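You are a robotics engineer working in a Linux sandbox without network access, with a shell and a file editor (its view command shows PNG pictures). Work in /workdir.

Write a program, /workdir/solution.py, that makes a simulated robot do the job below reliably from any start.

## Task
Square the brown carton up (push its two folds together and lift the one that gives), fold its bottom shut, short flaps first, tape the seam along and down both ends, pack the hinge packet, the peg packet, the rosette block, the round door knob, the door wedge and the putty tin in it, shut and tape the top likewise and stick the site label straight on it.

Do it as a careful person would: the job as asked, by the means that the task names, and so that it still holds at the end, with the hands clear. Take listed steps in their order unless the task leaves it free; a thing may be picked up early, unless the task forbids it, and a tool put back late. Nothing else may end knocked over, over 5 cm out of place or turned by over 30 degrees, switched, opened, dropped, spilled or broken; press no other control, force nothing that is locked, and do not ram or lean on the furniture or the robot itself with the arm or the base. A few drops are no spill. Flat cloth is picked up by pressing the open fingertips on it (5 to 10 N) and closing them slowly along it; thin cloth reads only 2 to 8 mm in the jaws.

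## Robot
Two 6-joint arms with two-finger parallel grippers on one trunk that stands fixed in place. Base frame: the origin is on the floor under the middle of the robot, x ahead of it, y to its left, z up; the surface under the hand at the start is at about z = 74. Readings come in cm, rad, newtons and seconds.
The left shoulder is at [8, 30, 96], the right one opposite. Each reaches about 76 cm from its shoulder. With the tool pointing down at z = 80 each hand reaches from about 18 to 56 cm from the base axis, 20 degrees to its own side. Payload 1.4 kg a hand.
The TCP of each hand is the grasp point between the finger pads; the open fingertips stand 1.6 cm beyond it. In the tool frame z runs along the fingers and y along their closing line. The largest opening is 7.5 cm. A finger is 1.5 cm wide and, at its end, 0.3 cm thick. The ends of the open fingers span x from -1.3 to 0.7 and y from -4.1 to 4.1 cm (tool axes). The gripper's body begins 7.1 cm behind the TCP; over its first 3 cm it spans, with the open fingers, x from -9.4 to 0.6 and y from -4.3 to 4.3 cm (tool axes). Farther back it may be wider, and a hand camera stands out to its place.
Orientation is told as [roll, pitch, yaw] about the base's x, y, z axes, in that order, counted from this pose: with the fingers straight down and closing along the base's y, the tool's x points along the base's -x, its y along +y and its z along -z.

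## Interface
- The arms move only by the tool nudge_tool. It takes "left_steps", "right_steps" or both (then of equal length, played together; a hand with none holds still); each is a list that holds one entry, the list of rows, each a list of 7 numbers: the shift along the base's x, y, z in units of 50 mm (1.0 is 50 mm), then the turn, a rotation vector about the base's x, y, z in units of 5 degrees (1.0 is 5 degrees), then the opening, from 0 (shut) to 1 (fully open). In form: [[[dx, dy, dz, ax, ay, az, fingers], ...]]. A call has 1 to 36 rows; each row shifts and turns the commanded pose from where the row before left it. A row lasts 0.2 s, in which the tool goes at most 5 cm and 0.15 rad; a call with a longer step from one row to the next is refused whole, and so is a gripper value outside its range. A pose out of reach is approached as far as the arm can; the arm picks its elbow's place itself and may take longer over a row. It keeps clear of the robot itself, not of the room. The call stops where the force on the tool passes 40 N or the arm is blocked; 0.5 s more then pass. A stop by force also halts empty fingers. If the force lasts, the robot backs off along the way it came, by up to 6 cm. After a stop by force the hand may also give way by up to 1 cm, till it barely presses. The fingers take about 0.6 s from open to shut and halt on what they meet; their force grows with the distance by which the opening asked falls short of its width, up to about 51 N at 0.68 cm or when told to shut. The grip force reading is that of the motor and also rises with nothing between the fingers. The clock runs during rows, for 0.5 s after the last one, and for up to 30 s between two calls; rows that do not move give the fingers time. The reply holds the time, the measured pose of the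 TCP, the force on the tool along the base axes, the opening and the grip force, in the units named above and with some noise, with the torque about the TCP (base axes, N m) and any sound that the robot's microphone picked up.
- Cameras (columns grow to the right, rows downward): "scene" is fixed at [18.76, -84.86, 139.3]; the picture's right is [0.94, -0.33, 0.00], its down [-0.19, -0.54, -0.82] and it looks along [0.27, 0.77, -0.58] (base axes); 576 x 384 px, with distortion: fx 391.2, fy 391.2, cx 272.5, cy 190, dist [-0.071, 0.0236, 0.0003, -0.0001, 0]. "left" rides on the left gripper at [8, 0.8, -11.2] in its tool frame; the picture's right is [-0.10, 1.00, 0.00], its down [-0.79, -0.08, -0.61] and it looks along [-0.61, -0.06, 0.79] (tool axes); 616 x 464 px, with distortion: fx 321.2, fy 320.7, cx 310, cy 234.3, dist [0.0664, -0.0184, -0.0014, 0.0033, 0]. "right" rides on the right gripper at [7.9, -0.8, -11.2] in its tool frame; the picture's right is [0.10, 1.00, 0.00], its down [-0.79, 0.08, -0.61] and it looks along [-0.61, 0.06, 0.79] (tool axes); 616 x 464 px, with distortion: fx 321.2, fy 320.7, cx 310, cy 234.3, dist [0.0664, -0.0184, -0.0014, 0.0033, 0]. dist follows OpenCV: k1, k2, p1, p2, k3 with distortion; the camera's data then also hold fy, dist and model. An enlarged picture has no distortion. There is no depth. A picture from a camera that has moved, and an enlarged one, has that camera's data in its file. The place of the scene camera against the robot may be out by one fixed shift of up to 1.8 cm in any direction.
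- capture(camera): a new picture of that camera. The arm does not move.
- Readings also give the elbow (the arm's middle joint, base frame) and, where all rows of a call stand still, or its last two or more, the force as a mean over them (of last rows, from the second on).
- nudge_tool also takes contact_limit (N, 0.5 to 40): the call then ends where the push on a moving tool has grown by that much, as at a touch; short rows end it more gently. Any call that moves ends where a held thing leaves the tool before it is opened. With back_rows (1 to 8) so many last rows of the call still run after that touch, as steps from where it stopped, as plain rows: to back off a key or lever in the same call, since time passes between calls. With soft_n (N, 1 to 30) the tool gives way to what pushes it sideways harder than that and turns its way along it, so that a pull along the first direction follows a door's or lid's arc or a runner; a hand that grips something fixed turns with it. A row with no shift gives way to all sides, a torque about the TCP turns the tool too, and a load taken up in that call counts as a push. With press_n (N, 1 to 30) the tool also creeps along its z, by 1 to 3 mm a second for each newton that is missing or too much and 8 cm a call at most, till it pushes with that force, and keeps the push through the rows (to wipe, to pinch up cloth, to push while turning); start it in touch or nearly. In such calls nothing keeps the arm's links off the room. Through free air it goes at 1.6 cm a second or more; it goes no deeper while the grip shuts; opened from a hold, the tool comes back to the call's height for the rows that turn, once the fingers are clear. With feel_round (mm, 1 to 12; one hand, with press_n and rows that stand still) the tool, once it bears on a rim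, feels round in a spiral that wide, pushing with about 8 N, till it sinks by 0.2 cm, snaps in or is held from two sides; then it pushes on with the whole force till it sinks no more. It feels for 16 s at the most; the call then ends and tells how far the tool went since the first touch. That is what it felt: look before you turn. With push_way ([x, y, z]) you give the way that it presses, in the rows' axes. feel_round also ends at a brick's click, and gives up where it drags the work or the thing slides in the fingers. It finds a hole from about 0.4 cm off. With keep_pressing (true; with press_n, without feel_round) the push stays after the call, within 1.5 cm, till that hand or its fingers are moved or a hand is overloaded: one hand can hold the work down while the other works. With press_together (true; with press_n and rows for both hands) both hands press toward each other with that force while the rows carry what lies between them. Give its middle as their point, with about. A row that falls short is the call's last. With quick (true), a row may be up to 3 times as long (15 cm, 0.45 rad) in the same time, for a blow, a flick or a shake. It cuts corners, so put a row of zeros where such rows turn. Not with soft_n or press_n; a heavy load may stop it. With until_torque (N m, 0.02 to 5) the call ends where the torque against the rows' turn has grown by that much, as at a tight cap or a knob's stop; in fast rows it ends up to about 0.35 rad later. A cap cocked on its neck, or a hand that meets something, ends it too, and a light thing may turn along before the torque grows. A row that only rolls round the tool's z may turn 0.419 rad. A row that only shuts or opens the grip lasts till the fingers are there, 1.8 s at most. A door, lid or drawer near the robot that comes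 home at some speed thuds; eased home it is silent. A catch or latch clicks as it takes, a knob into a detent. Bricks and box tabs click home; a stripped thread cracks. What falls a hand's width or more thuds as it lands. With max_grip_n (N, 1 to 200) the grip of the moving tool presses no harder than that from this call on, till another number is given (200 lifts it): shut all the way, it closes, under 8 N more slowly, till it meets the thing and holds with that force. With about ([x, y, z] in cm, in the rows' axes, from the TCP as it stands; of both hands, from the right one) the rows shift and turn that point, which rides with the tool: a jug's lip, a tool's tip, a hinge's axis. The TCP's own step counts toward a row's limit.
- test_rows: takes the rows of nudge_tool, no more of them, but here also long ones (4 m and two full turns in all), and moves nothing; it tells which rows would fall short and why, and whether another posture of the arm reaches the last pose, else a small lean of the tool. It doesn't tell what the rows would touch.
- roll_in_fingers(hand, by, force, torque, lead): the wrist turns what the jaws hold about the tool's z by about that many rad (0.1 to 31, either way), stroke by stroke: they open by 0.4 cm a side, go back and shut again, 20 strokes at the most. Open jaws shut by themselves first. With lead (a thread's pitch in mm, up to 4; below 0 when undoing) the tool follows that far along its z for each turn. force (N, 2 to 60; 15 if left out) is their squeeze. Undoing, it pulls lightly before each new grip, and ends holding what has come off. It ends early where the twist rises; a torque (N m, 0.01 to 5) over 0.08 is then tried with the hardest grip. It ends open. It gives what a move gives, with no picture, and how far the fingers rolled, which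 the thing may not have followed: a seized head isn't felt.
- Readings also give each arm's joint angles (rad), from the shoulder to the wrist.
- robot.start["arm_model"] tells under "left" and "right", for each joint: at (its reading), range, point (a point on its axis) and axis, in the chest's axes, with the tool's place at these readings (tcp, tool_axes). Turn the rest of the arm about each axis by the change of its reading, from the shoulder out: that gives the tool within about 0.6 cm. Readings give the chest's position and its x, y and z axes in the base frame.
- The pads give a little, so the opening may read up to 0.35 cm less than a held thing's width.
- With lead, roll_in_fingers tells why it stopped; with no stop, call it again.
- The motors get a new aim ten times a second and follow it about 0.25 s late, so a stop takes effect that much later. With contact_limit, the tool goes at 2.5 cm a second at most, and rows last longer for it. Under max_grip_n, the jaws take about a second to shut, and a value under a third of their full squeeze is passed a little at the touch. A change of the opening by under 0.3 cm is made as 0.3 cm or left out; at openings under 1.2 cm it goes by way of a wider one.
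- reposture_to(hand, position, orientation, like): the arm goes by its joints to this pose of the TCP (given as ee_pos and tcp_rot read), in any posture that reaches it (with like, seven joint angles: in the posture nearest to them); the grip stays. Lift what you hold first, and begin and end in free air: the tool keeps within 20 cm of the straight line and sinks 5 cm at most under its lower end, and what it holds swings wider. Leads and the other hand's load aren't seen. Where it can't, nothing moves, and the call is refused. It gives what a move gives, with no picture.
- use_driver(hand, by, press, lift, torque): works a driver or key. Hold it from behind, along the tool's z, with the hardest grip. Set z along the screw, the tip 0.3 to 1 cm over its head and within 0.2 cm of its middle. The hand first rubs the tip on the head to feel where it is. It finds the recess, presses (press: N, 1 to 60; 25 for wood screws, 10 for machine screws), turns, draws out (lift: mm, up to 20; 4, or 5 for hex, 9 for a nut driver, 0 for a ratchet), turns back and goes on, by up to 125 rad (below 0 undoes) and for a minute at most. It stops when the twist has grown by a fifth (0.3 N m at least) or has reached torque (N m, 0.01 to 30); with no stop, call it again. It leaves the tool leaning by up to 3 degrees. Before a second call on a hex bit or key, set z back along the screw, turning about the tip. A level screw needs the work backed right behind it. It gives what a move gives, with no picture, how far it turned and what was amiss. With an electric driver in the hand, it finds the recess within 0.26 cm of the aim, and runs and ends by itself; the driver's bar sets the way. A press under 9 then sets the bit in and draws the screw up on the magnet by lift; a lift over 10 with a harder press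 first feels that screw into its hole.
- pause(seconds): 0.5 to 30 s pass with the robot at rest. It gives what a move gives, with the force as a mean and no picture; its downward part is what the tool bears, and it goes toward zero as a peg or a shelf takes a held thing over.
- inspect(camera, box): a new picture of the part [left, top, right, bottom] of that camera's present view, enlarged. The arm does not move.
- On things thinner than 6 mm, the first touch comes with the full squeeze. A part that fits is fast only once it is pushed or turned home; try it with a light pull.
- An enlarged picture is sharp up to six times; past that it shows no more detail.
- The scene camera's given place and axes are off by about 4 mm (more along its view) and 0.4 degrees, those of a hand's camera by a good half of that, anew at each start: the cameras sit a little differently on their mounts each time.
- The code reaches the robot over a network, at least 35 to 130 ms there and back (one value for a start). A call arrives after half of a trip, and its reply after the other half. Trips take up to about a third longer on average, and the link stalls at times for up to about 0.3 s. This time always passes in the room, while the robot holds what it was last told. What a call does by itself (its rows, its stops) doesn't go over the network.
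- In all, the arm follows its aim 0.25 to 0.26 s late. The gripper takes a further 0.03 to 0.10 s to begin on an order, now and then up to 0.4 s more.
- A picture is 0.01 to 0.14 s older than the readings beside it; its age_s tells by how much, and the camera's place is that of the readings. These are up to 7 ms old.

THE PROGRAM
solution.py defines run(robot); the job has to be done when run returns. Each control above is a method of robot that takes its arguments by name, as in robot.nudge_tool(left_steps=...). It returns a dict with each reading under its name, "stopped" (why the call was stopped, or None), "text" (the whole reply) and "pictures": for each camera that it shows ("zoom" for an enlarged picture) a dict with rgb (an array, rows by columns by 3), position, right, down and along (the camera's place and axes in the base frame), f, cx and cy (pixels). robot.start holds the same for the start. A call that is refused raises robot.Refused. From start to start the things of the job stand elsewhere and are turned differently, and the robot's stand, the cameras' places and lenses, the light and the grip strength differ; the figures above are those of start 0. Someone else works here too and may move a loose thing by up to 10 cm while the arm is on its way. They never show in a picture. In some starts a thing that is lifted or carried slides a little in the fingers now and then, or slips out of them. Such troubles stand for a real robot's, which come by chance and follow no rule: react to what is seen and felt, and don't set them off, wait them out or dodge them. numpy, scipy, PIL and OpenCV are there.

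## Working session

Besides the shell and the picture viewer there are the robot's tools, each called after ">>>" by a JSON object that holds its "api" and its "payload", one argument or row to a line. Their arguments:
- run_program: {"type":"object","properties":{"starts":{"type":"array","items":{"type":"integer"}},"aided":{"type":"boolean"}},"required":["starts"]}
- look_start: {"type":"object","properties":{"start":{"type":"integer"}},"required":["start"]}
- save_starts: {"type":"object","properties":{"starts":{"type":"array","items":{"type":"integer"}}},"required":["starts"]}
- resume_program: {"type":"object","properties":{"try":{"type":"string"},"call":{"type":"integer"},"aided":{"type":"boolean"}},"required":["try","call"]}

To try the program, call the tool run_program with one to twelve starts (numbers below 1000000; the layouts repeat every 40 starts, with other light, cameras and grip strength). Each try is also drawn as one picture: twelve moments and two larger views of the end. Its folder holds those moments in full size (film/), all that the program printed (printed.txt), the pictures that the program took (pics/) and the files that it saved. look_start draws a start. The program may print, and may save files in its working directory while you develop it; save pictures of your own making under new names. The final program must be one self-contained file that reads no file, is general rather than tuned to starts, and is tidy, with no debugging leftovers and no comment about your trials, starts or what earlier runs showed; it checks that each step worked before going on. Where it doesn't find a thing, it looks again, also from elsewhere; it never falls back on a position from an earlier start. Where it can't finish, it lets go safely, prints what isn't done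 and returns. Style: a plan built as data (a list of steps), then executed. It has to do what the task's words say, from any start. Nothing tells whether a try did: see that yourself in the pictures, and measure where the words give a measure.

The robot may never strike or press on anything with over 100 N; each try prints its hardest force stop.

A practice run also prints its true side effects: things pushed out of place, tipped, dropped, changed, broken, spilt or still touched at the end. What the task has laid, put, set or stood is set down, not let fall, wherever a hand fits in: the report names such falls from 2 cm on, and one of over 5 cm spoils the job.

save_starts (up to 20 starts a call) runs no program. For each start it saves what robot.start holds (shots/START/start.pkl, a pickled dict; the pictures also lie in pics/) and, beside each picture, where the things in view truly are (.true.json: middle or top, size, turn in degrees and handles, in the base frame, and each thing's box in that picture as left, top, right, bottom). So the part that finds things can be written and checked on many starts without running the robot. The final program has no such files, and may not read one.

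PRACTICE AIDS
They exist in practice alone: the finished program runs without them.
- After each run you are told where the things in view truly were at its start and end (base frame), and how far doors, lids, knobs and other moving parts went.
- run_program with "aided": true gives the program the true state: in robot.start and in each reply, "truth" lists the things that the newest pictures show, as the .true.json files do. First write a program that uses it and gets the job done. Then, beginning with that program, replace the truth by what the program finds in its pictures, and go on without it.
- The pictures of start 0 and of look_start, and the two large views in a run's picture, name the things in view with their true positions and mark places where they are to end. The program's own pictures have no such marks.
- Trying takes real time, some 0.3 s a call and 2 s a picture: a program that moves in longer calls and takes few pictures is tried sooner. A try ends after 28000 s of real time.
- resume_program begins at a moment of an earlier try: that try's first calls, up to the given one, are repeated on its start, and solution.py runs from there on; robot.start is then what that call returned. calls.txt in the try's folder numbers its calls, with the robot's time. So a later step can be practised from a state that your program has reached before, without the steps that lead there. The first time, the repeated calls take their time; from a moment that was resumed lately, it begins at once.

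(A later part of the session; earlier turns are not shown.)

View /workdir/tmp/m.png

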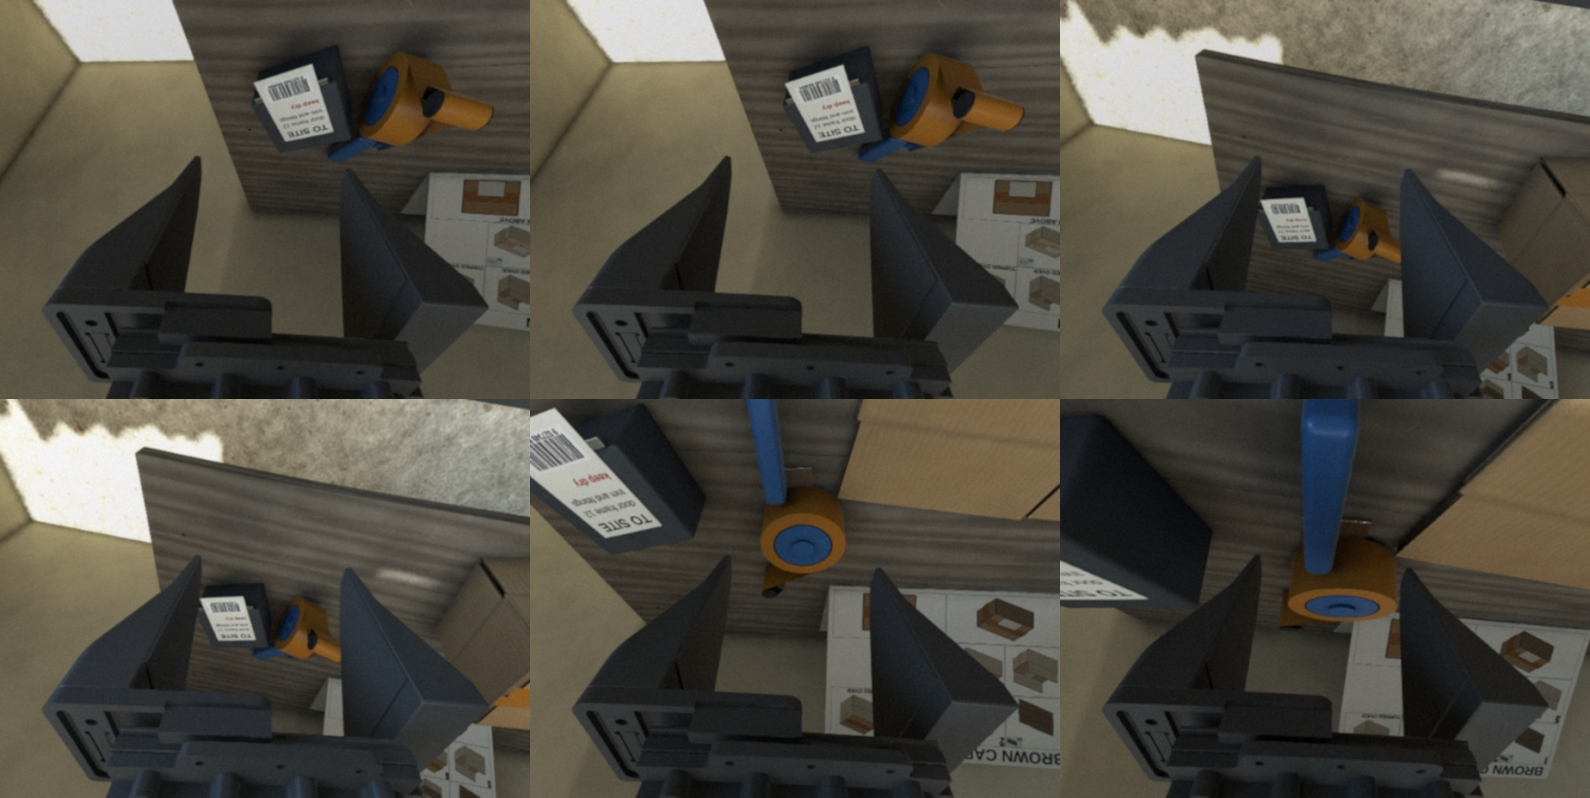

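```bash
cd /workdir; ls; wc -l src/*.py; ls runs | tail -12
```

```text
__pycache__
dev
log.txt
pics
rec.txt
runs
shots
solution.py
src
src_old1
src_old2
src_old3
start0
tmp
   382 src/a_base.py
   208 src/b_calib.py
   276 src/c_room.py
   136 src/d_fit.py
   215 src/d_see.py
   319 src/e_carton.py
    72 src/f_turn.py
   275 src/g_tape.py
   245 src/h_pack.py
   144 src/i_label.py
    44 src/y_mend.py
    98 src/z_plan.py
  2414 total
113_start24
113_start25
113_start26
113_start27
115_start12
115_start14
115_start17
115_start21
115_start23
115_start25
115_start27
115_start5
```

```bash
cd /workdir; cat src/a_base.py src/c_room.py
```

```text
"""Makes up a flat carton, packs it, tapes it shut and labels it, with two arms.

Lengths are in cm, angles in degrees (joint angles in rad), forces in N; all in the base frame.
"""
import re
from contextlib import suppress
from functools import cache

import cv2
import numpy as np
from scipy.sparse import coo_matrix
from scipy.sparse.csgraph import connected_components
from scipy.spatial.distance import cdist
from scipy.spatial.transform import Rotation

TABLE = 74.0
HANDS = ('left', 'right')
SIDE = {'left': 1.0, 'right': -1.0}
X, Y, Z = np.eye(3)
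NONE = np.zeros(3)
DOWN = np.diag([-1.0, 1.0, -1.0])


class Trouble(Exception):
    """A step did not give what it should."""


class Doubt(Trouble):
    """A result does not look right, but the rest of the job can go on."""


class Shifted(Trouble):
    """A thing does not lie as the plan for it had assumed; nothing has been touched yet."""


def require(condition, message, kind=Trouble):
    if not condition:
        raise kind(message)


# ---------------------------------------------------------------- geometry

def vec(*values):
    return np.array(values, float)


def norm(v):
    return np.linalg.norm(v, axis=-1)


def unit(v):
    return np.asarray(v, float) / norm(v)


def sin(degrees):
    return np.sin(np.radians(degrees))


def cos(degrees):
    return np.cos(np.radians(degrees))


def wrap(degrees, period=360):
    return (degrees + period / 2) % period - period / 2


def heading(v):
    return np.degrees(np.arctan2(v[1], v[0]))


def level(p, z):
    return vec(p[0], p[1], z)


def spin(v):
    """Rotation matrix of a rotation vector."""
    return cv2.Rodrigues(np.asarray(v, float))[0]


def rotvec(R):
    return Rotation.from_matrix(R).as_rotvec()


def turn(axis, degrees):
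    return spin(unit(axis) * np.radians(degrees))


def rpy(roll=0.0, pitch=0.0, yaw=0.0):
    """Tool axes, counted from fingers down; a negative pitch points them ahead."""
    return turn(Z, yaw) @ turn(Y, pitch) @ turn(X, roll) @ DOWN


def frame(z, y):
    x = unit(np.cross(y, z))
    return np.column_stack([x, np.cross(unit(z), x), unit(z)])


def tip(p, R):
    """The TCP for fingertips at p."""
    return p - 1.6 * R[:, 2]


# ---------------------------------------------------------------- the arms

LIMITS = np.array([[-2.58, 3.01], [-1.53, 2.05], [0.04, 3.05], [-1.53, 1.53], [0.04, 3.10], [-2.05, 2.05]])
STIFFNESS = vec(80, 80, 80, 11, 10, 10)
SLACK = vec(0.007, 0.020, 0.017, 0.017, 0.013, 0.013)
WRIST = vec(4.4, 0, 16.63)


def chain(hand, q):
    """Tool position and axes, and each joint's point and axis, at the joint angles q."""
    s = SIDE[hand]
    axes = [-s * Z, Y, Y, Y, s * X, s * Z]
    links = [vec(6, 30 * s, 96), 2 * X, 26.4 * Z, vec(24.5, 0, 6.0), -7.4 * Z, NONE]
    p, R, points, ways = NONE, np.eye(3), [], []
    for link, axis, angle in zip(links, axes, q - vec(0, 0, 1, 1, 1, 0) * np.pi / 2):
        p = p + R @ link
        points.append(p)
        ways.append(R @ axis)
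        R = R @ spin(axis * angle)
    R = R @ DOWN
    return p + R @ WRIST, R, np.array(points), np.array(ways)


def joints(hand, p, R):
    """Joint angles for a tool pose, and their least distance from a limit (below 0: out of reach)."""
    s = SIDE[hand]
    w = p - R @ WRIST - vec(6, 30 * s, 96)
    azimuth = np.arctan2(w[1], w[0])
    L = spin(-azimuth * Z) @ R
    side = np.arcsin(np.clip(L[1, 2], -1, 1))
    pitch = (np.arctan2(-L[2, 2], L[0, 2]) + 2.0) % (2 * np.pi) - 2.0
    M = (spin((pitch - np.pi / 2) * Y) @ spin(side * X)).T @ L @ DOWN
    r, h = np.hypot(w[0], w[1]) - 2 - 7.4 * np.cos(pitch), w[2] + 7.4 * np.sin(pitch)
    d, upper, lower = np.hypot(r, h), 26.4, np.hypot(24.5, 6.0)
    bend = np.arccos(np.clip((d * d - upper ** 2 - lower ** 2) / (2 * upper * lower), -1, 1))
    shoulder = np.arctan2(r, h) - np.arctan2(lower * np.sin(bend), upper + lower * np.cos(bend))
    elbow = bend + np.arctan2(6.0, 24.5)
    q = vec(-s * azimuth, shoulder, elbow, pitch - shoulder - elbow + np.pi / 2, np.pi / 2 + s * side,
            s * np.arctan2(M[1, 0], M[0, 0]))
    return q, min(np.min(q - LIMITS[:, 0]), np.min(LIMITS[:, 1] - q), (upper + lower - d) / 5)


def read_pose(reading, hand):
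    return np.array(reading[hand + '_ee_pos']), rpy(*np.degrees(reading[hand + '_tcp_rot']))


class Arm:
    """One arm: where it is meant to be, and the command that brings its soft joints there."""

    def __init__(self, hand, reading):
        self.hand = hand
        self.offset, self.mount, self.table = np.zeros(6), np.zeros(6), None
        self.grip = min(1.0, reading[hand + '_opening'] / 7.5)
        self.read(reading)
        self.sent, self.astray = self.read_at, False
        self.restart()
        self.hold(None)

    def hold(self, name, spheres=(), load=(0.0, NONE), point=1.2 * Z):
        """Notes what the hand holds: the spheres that fill it, its weight and middle, and its work point, in tool axes."""
        self.holds, self.width, self.load, self.point = name, self.opening, load, point
        self.held = np.reshape(spheres, (-1, 4))

    def has_lost(self, text):
        return self.holds and (f'({self.hand} hand): the held thing left' in text or self.opening < self.width / 2 - 0.05)

    def read(self, reading):
        self.read_at = read_pose(reading, self.hand)
        self.opening = reading[self.hand + '_opening']

    def restart(self):
        self.aim, self.way, self.bias, self.push = self.pose(), np.zeros(6), np.zeros(6), NONE

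    def angles(self):
        return joints(self.hand, *self.read_at)[0] + self.offset

    def pose(self):
        return chain(self.hand, self.angles())[:2]

    def tips(self):
        p, R = self.pose()
        return p + 1.6 * R[:, 2]

    def idle(self):
        """The opening for a way through free air."""
        return 0 if self.holds else 1

    def levers(self, q, point):
        p, R, points, axes = chain(self.hand, q)
        return np.cross(axes, p + R @ point - points) / 100

    def felt(self):
        """The hand's push on its work, from how far the joints trail their command."""
        q = self.angles()
        lag = joints(self.hand, *self.sent)[0] + self.offset - q - SLACK * self.way
        torque = STIFFNESS * lag - self.levers(q, self.load[1])[:, 2] * self.load[0]
        weight = 1 / (STIFFNESS * SLACK + 0.2)
        return np.linalg.lstsq(self.levers(q, self.point) * weight[:, None], torque * weight, rcond=None)[0]

    def command(self, q, push):
        """The pose to ask for; where a joint meets its limit, the others keep the work point in place."""
        torque = self.levers(q, self.point) @ push + self.levers(q, self.load[1])[:, 2] * self.load[0]
        wish = q - self.offset + SLACK * self.way + self.bias + torque / STIFFNESS
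        held = np.clip(wish, LIMITS[:, 0], LIMITS[:, 1])
        if np.any(held != wish):
            levers = self.levers(q, self.point).T
            held[:3] += np.linalg.lstsq(levers[:, :3], levers @ (wish - held), rcond=0.08)[0]
        return chain(self.hand, held)[:2]


def swing(hand, start, end, lift=0.0):
    """Waypoints from one pose to another, evenly through the joints."""
    q0, q1 = joints(hand, *start)[0], joints(hand, *end)[0]
    count = int(np.abs(q1 - q0).max() / 0.12) + 1
    way = []
    for share in np.arange(1, count + 1) / count:
        p, R = chain(hand, q0 + (q1 - q0) * share)[:2]
        way.append((p + Z * lift * np.sin(np.pi * share), R))
    return way


def finely(poses, stages):
    """The stages, with as many between them as keep every row within the robot's longest step."""
    fine = []
    for stage in stages:
        steps = [(p - p0, rotvec(R @ R0.T)) for (p0, R0, *_), (p, R, _) in zip(poses, stage)]
        count = max(int(max(norm(shift) / 4.9, norm(angle) / 0.147)) + 1 for shift, angle in steps)
        fine += [[(p - shift * rest, spin(-angle * rest) @ R, opening) for (p, R, opening), (shift, angle) in zip(stage, steps)]
                 for rest in np.arange(count)[::-1] / count]
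        poses = stage
    return fine


def rows_of(start, goals):
    return [np.r_[(p - p0) / 5, np.degrees(rotvec(R @ R0.T)) / 5, opening].tolist()
            for (p0, R0, *_), (p, R, opening) in zip([start, *goals], goals)]


class Bot:
    """The robot, with its readings and pictures put right by what the survey has found."""

    def __init__(self, robot):
        self.robot = robot
        self.arm = {h: Arm(h, robot.start) for h in HANDS}
        self.left, self.right = self.arm['left'], self.arm['right']
        self.heard = ''
        self.known = {}
        self.things = {}
        self.lost = {}

    def take(self, reply):
        for arm in self.arm.values():
            arm.read(reply)
        self.heard += ''.join(re.findall(r'heard:(.*\w)', reply['text']))
        return reply

    def wait(self, seconds):
        self.take(self.robot.pause(seconds=seconds))

    def send(self, goals):
        """Plays (position, axes, opening) goals for each hand.

        Any stop sets the commands of both hands to their readings. After a harmless one they are taken up again.
        """
        hands, todo, mishaps = list(goals), list(zip(*goals.values())), 0
        while todo:
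            arms = [self.arm[h] for h in hands]
            todo = finely([arm.sent for arm in arms], todo)
            size = int(np.ceil(len(todo) / np.ceil(len(todo) / 36)))
            rows = {arm.hand + '_steps': [rows_of(arm.sent, part)] for arm, part in zip(arms, zip(*todo[:size]))}
            reply = self.take(self.robot.nudge_tool(**rows))
            stop, short = reply['stopped'] or '', 'out of reach' in reply['text']
            cut = re.search(r'row (\d+)', stop or reply['text']) if stop or short else None
            size = min(size, int(cut[1])) if cut else size
            for arm, (p, R, opening) in zip(arms, todo[size - 1]):
                arm.sent, arm.grip = (p, R), opening
                if f'{arm.hand} hand out of reach' in reply['text']:
                    arm.sent, arm.astray = arm.command(arm.angles(), arm.push), True
            if stop:
                still = [arm for arm in self.arm.values() if arm not in arms]
                hands += [arm.hand for arm in still]
                todo = [(*stage, *((*arm.sent, arm.grip) for arm in still)) for stage in todo]
                for arm in self.arm.values():
                    arm.sent = arm.read_at
            emptied = [arm for arm in self.arm.values() if arm.has_lost(reply['text'])]
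            mishaps += 3 if stop else bool(cut)
            if emptied or mishaps > 8 or stop and not re.search('left the tool|was blocked;', stop):
                for h in hands:
                    self.arm[h].restart()
                for arm in emptied:
                    self.lose(arm)
                raise Trouble('a move was stopped')
            todo = todo[size - bool(stop):]
            if len(todo) == 1 and '(right hand): the arm was blocked' in stop and self.right.load[0]:
                last = dict(zip(hands, todo[0]))
                self.set_command(self.right, *last['right'][:2])
                hands, todo = ['left'], [(last['left'],)]

    def set_command(self, arm, p, R):
        """Commands a pose near the present one outright, also where a load makes the arm trail it by far."""
        with suppress(self.robot.Refused):
            angles = Rotation.from_matrix(R @ DOWN).as_euler('xyz')
            self.take(self.robot.reposture_to(hand=arm.hand, position=p.tolist(), orientation=angles.tolist()))
            arm.sent, arm.astray = (p, R), False

    def lose(self, arm):
        """Notes where a thing has slipped out of a hand."""
        name, (p, R) = arm.holds, arm.pose()
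        self.lost[name] = p + R @ arm.load[1]
        arm.hold(None)
        raise Trouble(f'the {name} has slipped from the fingers')

    def move(self, left=None, right=None, step=3.0, turn_step=0.11, rest=0, settle=0):
        """Straight legs through waypoints (position, axes, opening, push); None keeps a value."""
        ways = {h: way for h, way in zip(HANDS, (left, right)) if way is not None}
        goals = {h: [] for h in ways}
        now = {h: (*self.arm[h].aim, self.arm[h].grip, self.arm[h].push) for h in ways}
        q = {h: joints(h, *self.arm[h].aim)[0] for h in ways}
        for k in range(max(len(way) for way in ways.values())):
            given = {h: (*(way[k] if k < len(way) else ()), *[None] * 4) for h, way in ways.items()}
            to = {h: [old if new is None else new for old, new in zip(now[h], given[h])] for h in ways}
            legs = {h: (to[h][0] - now[h][0], rotvec(to[h][1] @ now[h][1].T), to[h][3] - now[h][3]) for h in ways}
            count = max(int(max(norm(shift) / step, norm(angle) / turn_step, norm(push) / 2.5) - 1e-6) + 1
                        for shift, angle, push in legs.values())
            for h, (shift, angle, push) in legs.items():
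                arm = self.arm[h]
                for share in np.arange(1, count + 1) / count:
                    ahead = self.solve(h, now[h][0] + shift * share, spin(angle * share) @ now[h][1], to[h][2])
                    arm.way = np.clip(arm.way + (ahead - q[h]) / 0.002, -1, 1)
                    q[h] = ahead
                    goals[h].append((*arm.command(ahead, now[h][3] + push * share), to[h][2]))
            now = to
        for h in ways:
            goals[h] += goals[h][-1:] * rest
            self.arm[h].aim, self.arm[h].push = tuple(now[h][:2]), now[h][3]
        self.send(goals)
        for _ in range(settle):
            self.settle(ways)

    def regain(self):
        """In free air: gives a hand whose command is no longer known exactly a new one."""
        for arm in self.arm.values():
            if (arm.astray or norm(arm.pose()[0] - arm.aim[0]) > 3) and not norm(arm.push):
                self.set_command(arm, *arm.sent)

    def solve(self, hand, p, R, opening):
        q, margin = joints(hand, p, R)
        require(margin > -0.2, f'the {hand} hand cannot reach {np.round(p)}')
        return q

    def settle(self, hands):
        """Takes out what friction has left between the aim and the readings."""
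        goals = {}
        for h in hands:
            arm = self.arm[h]
            p, R = arm.pose()
            if norm(p - arm.aim[0]) > 0.12 or norm(rotvec(R @ arm.aim[1].T)) > 0.02:
                q = joints(h, *arm.aim)[0]
                gap = np.clip(q - arm.angles(), -0.05, 0.05)
                off = np.abs(gap) > 0.0015
                arm.bias = arm.bias + off * gap * np.where(gap * arm.way > 0, 0.9, 0.4)
                arm.way = np.where(off, np.sign(gap), arm.way)
                goals[h] = [(*arm.command(q, arm.push), arm.grip)] * 2
        if goals:
            self.send(goals)

    def feel_down(self, *hands):
        """Lowers hands that are nearly in touch till they bear lightly on what lies under them."""
        for _ in range(3):
            aims = {h: level(self.arm[h].aim[0], min(self.arm[h].aim[0][2], self.arm[h].pose()[0][2])) for h in hands}
            self.move(**{h: [(p, None, None, -3 * Z)] for h, p in aims.items()}, step=0.4, rest=1)

    def go(self, hand, *way, **options):
        self.move(**{hand: way}, **options)

    def both(self, way_of, **options):
        self.move(*(way_of(h) for h in HANDS), **options)

    def look(self, hand):
        return View(hand, self.robot.capture(camera=hand)['pictures'][hand], self.arm)


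# ---------------------------------------------------------------- the things and the room between them

LONG, SHORT, WALL, FLAP, CARD = 12.0, 8.5, 5.05, 8.4, 0.35
ITEMS = {'hinge packet': (8.0, 4.8, 2.8), 'peg packet': (7.5, 4.5, 3.4), 'rosette block': (5.6, 5.6, 2.4),
         'round door knob': (4.8, 4.8, 3.9), 'door wedge': (8.4, 3.6, 3.0), 'putty tin': (5.4, 5.4, 3.4)}
TURNS = {'hinge packet': 180, 'peg packet': 180, 'rosette block': 90, 'round door knob': 0, 'door wedge': 360, 'putty tin': 0}
SIZES = {**ITEMS, 'gun': (30.7, 12.5, 5.8), 'feeder': (15.2, 12.0, 7.5)}


def prism(corners, foot, top, paint):
    """The faces and edges of an upright prism; `top` may give each corner a height of its own."""
    low, high = (np.column_stack([corners, np.broadcast_to(z, len(corners))]) for z in (foot, top))
    n, after = len(corners), np.roll(np.arange(len(corners)), -1)
    faces = [*np.stack([low, low[after], high[after], high], 1)] + [high[[i, i + 1, n - 2 - i, n - 1 - i]] for i in range(n // 2 - 1)]
    edges = [np.stack(ends, 1) for ends in [(low, low[after]), (high, high[after])] + [(low, high)] * (n == 4)]
    return np.array(faces), np.vstack(edges), [paint] * len(faces)


def slab(x0, x1, width, foot, top, paint, y=0.0):
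    return prism([(x, y + s * width / 2) for x, s in ((x0, -1), (x0, 1), (x1, 1), (x1, -1))], foot, top, paint)


def drum(radius, foot, top, paint, x=0.0, y=0.0):
    return prism([(x + radius * cos(a), y + radius * sin(a)) for a in range(0, 360, 30)], foot, top, paint)


SHAPES = {
    'hinge packet': [slab(-4, 4, 4.8, 0, 2.8, 'blue')],
    'peg packet': [slab(-3.75, 3.75, 4.5, 0, 3.4, 'green')],
    'rosette block': [slab(-2.8, 2.8, 5.6, 0, 2.0, 'mahogany')],
    'round door knob': [drum(2.2, 0, 0.4, 'black'), drum(2.42, 2.4, 3.2, 'black')],
    'door wedge': [slab(-4.2, 4.2, 3.6, 0, [3.4, 3.4, 0.3, 0.3], 'pine')],
    'putty tin': [drum(2.74, 0, 3.4, 'red')],
    'gun': [slab(-15.35, -3, 3.0, 1.7, 4.1, 'blue', -1.7), drum(5.5, 0.5, 5.3, 'orange', 3.4, 0.8),
            drum(3.7, 5.3, 5.4, 'blue', 3.4, 0.8), drum(1.2, 0.4, 5.4, None, 14.15, -5.05)],
    'feeder': [slab(-4.4, 7.6, 11.8, 0, 7.3, None), slab(-6.7, 4.7, 7.6, 7.5, 7.51, 'white')],
}


class Thing:
    """An upright block of the given size, by default standing on the table."""

    def __init__(self, size, place, yaw=0.0, foot=TABLE, name=None):
        self.size, self.yaw, self.name = np.array(size, float), yaw, name
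        self.centre = level(place, foot + size[2] / 2)

    @property
    def axes(self):
        return turn(Z, self.yaw)

    @property
    def foot(self):
        return self.centre[2] - self.size[2] / 2

    def block(self):
        return self

    def distance(self, points):
        beyond = np.abs((points - self.centre) @ self.axes) - self.size / 2
        return norm(np.maximum(beyond, 0)) + np.minimum(beyond.max(-1), 0)

    def varied(self, change):
        """Shifted along x and y, turned and, with a fourth figure, raised by so many millimetres."""
        return Thing(self.size, self.centre + vec(*change[:2], 0), wrap(self.yaw + change[2]), self.foot + sum(change[3:4]) / 10, self.name)

    def shape(self):
        faces, edges, paints = (np.concatenate(part) for part in zip(*SHAPES[self.name]))
        origin = level(self.centre, self.foot)
        return origin + faces @ self.axes.T, origin + edges @ self.axes.T, paints


class Carton:
    """The carton as twelve panels. Its own x runs along the short walls, y along the long ones, z to the upper end.

    A pitch of -90 lays that end toward the robot; a skew of -90 folds the walls flat.
    Flap angles (0 open, 90 shut) are those of the left, right, near and far flap.
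    """

    def __init__(self, place, yaw, pitch=0.0, skew=0.0, upper=(0, 0, 0, 0), lower=(0, 0, 0, 0)):
        self.place, self.yaw, self.pitch, self.skew = level(place, TABLE), yaw, pitch, skew
        self.upper, self.lower = np.array(upper, float), np.array(lower, float)

    def but(self, **changes):
        return Carton(**{**vars(self), **changes})

    @property
    def axes(self):
        return turn(Z, self.yaw) @ turn(Y, self.pitch)

    @property
    def centre(self):
        return self.place + Z * (CARD / 2 - (self.own_panels() @ self.axes[2]).min())

    def own_panels(self):
        short = vec(cos(self.skew), sin(self.skew), 0)
        walls = [(s * LONG * Y, short, SHORT, s * np.cross(short, Z), WALL - 0.2) for s in (1, -1)]
        walls += [(s * SHORT * short, Y, LONG, -s * X, WALL + 0.15) for s in (-1, 1)]
        walls = [(mid - inward * CARD / 2, along, half, inward, hinge) for mid, along, half, inward, hinge in walls]
        panels = [[mid + along * half * i + Z * hinge * j for i, j in ((-1, -1), (1, -1), (1, 1), (-1, 1))]
                  for mid, along, half, _, hinge in walls]
        for end, angles in ((Z, self.upper), (-Z, self.lower)):
            for (mid, along, half, inward, hinge), angle in zip(walls, angles):
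                flap = FLAP * (end * cos(angle) + inward * sin(angle))
                panels.append([mid + end * hinge + along * (half - 0.3) * i + flap * j
                               for i, j in ((-1, 0), (1, 0), (1, 1), (-1, 1))])
        return np.array(panels)

    def panels(self):
        return self.centre + self.own_panels() @ self.axes.T

    def varied(self, change):
        return self.but(place=self.place + vec(*change[:2], 0), yaw=self.yaw + change[2],
                        skew=max(-88.0, self.skew + change[3]), upper=np.minimum(self.upper + change[4:8], [170, 170, 91, 91]))

    def shape(self):
        panels = self.panels()
        normals = np.cross(panels[:, 1] - panels[:, 0], panels[:, 3] - panels[:, 0])[:, None]
        faces = np.vstack([panels + side * normals / norm(normals)[..., None] for side in (CARD / 2, -CARD / 2)])
        return faces, np.stack([faces, np.roll(faces, -1, 1)], 2).reshape(-1, 2, 3), np.array(['card'] * 24)

    def block(self):
        corners = (self.panels().reshape(-1, 3) - self.place) @ turn(Z, self.yaw)
        low, high = corners.min(0) - CARD / 2, corners.max(0) + CARD / 2
        return Thing(high - low, self.place + turn(Z, self.yaw) @ (low + high) / 2, self.yaw)


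PLATFORM = Thing((29, 91, 10.2), (2.5, 0), foot=76)
FINGER = np.array([(0.4, -1.3), (-0.4, -1.3), (0.3, 0), (-1.5, 0), (0.1, 1.3), (-2.6, 1.3), (-0.2, 2.6), (-3.9, 2.6),
                   (-0.4, 4.2), (-3, 4.2), (-5.7, 4.2), (-8.3, 5.2)])
PALM = np.array([(x, y, -7, 1.8) for x in (-1, -4.4, -7.8) for y in (-2.7, 0, 2.7)]
                + [(-4.4, 0, z, 3.1) for z in (-10.5, -13.5, -16.6)]
                + [(8, 0, -11.2, 1.8), (5, 0, -11, 0.8), (2, 0, -11, 0.8)])


def line(a, b, count):
    return np.linspace(a, b, count)


def balls(points, radius):
    return np.column_stack([points, np.broadcast_to(radius, len(points))])


def moved(spheres, p, R):
    return balls(p + spheres[:, :3] @ R.T, spheres[:, 3])


def body(hand, q, opening):
    """Spheres (centre and radius) that fill an arm with its hand."""
    p, R, points, axes = chain(hand, q)
    radius = 0.3 + 0.15 * (FINGER[:, 1] + 1.3)
    fingers = [np.column_stack([FINGER[:, 0], s * (opening / 2 + radius - 0.15), -FINGER[:, 1], radius]) for s in (1, -1)]
    motor = SIDE[hand] * axes[4] * 7.2
    return np.vstack([moved(np.vstack([*fingers, PALM]), p, R), balls(line(points[4], points[4] + motor, 3), 3.1),
                      balls(line(points[3], points[3] + motor, 2), 3.3), balls(line(points[3], points[2], 7), 4.3),
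                      balls(line(points[2], points[1], 6), 5.0)])


def gap(a, b):
    return (cdist(a[:, :3], b[:, :3]) - a[:, 3:] - b[:, 3]).min()


def room(spheres, blocks):
    return min((block.distance(spheres[:, :3]) - spheres[:, 3]).min() for block in blocks)


class Limb:
    """The other arm, as something to keep clear of."""

    def __init__(self, arm):
        self.spheres = np.vstack([body(arm.hand, joints(arm.hand, *arm.aim)[0], 7.5 * arm.grip), moved(arm.held, *arm.aim)])

    def distance(self, points):
        return (cdist(points, self.spheres[:, :3]) - self.spheres[:, 3]).min(1)


def blocks_of(bot, *but):
    return [thing.block() for name, thing in bot.things.items() if name not in but]


def clearance(bot, hand, pose, opening, blocks, least=0.0):
    """How far the arm and what it holds keep from the blocks, the table and the platform; below 0 out of reach."""
    q, margin = joints(hand, *pose)
    if margin < least:
        return 30 * margin - 5
    spheres = body(hand, q, opening)
    plain = room(spheres[:-3], [PLATFORM])
    spheres = np.vstack([spheres, moved(bot.arm[hand].held, *pose)])
    return min(plain, room(spheres, blocks or [PLATFORM]), (spheres[:, 2] - spheres[:, 3]).min() - TABLE + 1.5)


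def ways_between(hand, start, end):
    """Ways from pose to pose: through the joints, then over rising heights, then by postures off to the side."""
    for height in (0, 86, 92, 98, 104, 110):
        rise, fall = ([(q, R) for q in line(p, level(p, max(p[2], height)), int(max(height - p[2], 0) / 3) + 1)]
                      for p, R in (start, end))
        rise, fall = ([part[0]] + [pose for pose in part[1:] if joints(hand, *pose)[1] > 0] for part in (rise, fall))
        yield rise[1:] + swing(hand, rise[-1], fall[-1]) + fall[-2::-1]
    chance, ends = np.random.default_rng(0), np.array([joints(hand, *pose)[0] for pose in (start, end)])
    for spread in line(0.15, 0.5, 120):
        q = chance.dirichlet((1, 1)) @ ends + spread * chance.normal(size=6)
        by = chain(hand, np.clip(q, LIMITS[:, 0] + 0.1, LIMITS[:, 1] - 0.1))[:2]
        yield swing(hand, start, by) + swing(hand, by, end)


def route(bot, hand, end, opening, blocks):
    """The first way to a pose that keeps clear of all things; at its ends it may be as near as they are."""
    start = bot.arm[hand].aim
    width = 7.5 * max(opening, bot.arm[hand].grip)
    least = min(0.01, reach(hand, (start, end))) - 0.01
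    ends = [(pose[0], clearance(bot, hand, pose, width, blocks, least)) for pose in (start, end)]
    best = (-np.inf, None)
    for way in ways_between(hand, start, end):
        spare = np.inf
        for pose in way:
            asked = min(2.5, *(free - 0.3 + 0.25 * norm(pose[0] - p) for p, free in ends))
            spare = min(spare, clearance(bot, hand, pose, width, blocks, least) - asked)
            if spare < best[0]:
                break
        if spare > best[0] + 0.2 or spare >= 0:
            best = spare, way
        if spare >= 0:
            break
    require(best[0] > -3, f'no free way for the {hand} hand')
    return [(*pose, opening) for pose in best[1]]


def travel(bot, **goals):
    """Takes hands through free air to (position, axes, opening); one after the other where they would meet."""
    def least_gap(stages):
        at = {h: bot.arm[h].aim for h in HANDS}
        gaps = []
        for stage in stages:
            for k in range(max(map(len, stage.values()))):
                at.update({h: way[min(k, len(way) - 1)][:2] for h, way in stage.items()})
                gaps.append(gap(*(body(h, joints(h, *at[h])[0], 7.5) for h in HANDS)))
        return min(min(gaps), 3.0)

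    for arm in [bot.arm[h] for h in HANDS if h not in goals and not norm(bot.arm[h].push) and not bot.arm[h].holds]:
        if any(room(body(h, joints(h, *goal[:2])[0], 7.5), [Limb(arm)]) < 2 for h, goal in goals.items()):
            goals[arm.hand] = *posture(arm.hand, ASIDE), 1
    blocks = blocks_of(bot) + [Limb(bot.arm[h]) for h in HANDS if h not in goals]
    ways = {h: route(bot, h, goal[:2], goal[2], blocks) for h, goal in goals.items()}
    singly = [{h: way} for h, way in ways.items()]
    stages = max(([ways], singly, singly[::-1]), key=least_gap)
    if len(goals) == 2 and least_gap(stages) < 1:
        for hand, other, goal in (('right', bot.left, (*posture('right', ASIDE), goals['right'][2])),
                                  ('left', bot.right, goals['left']), ('right', bot.left, goals['right'])):
            bot.go(hand, *route(bot, hand, goal[:2], goal[2], blocks + [Limb(other)]), step=4.5, turn_step=0.14)
    else:
        for stage in stages:
            bot.move(**stage, step=4.5, turn_step=0.14)
    bot.regain()


def eyeing(target, bearing, slope, distance):
    """The tool pose whose camera sees a point beside the fingers, looking along a bearing and down a slope."""
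    out = -turn(Z, bearing) @ X
    R = end_on(out, 90 - slope - 20)
    return target + distance * (out * cos(slope) + Z * sin(slope)) - R @ vec(8, 0, -11.2), R


def end_on(out, lean):
    """Tool axes for a hand that leans toward `out` and closes across it, with its camera on that side."""
    return frame(-Z * cos(lean) - out * sin(lean), np.cross(out, Z))


def against(edge, way, R, depth):
    """The TCP at which shut fingers, pushing along `way` with their tips `depth` below a level edge, touch it."""
    h = np.linspace(-1.6, 4.6, 63)
    back = np.interp(h, [-1.6, 0, 2.5, 3.8, 4.6], [-0.6, -2, -4.5, -6.5, -9.4])
    rims = np.vstack([np.column_stack([x, s * (0.79 + 0.305 * h), -h]) for x in (back, 0.59 - 0.07 * h) for s in (1, -1)])
    rims = rims @ R.T
    height, along = rims[:, 2].min() + depth, np.cross(Z, way)
    return edge - Z * height - way * (rims[rims[:, 2] <= height] @ way).max() - along * (1.2 * R[:, 2] @ along)
```

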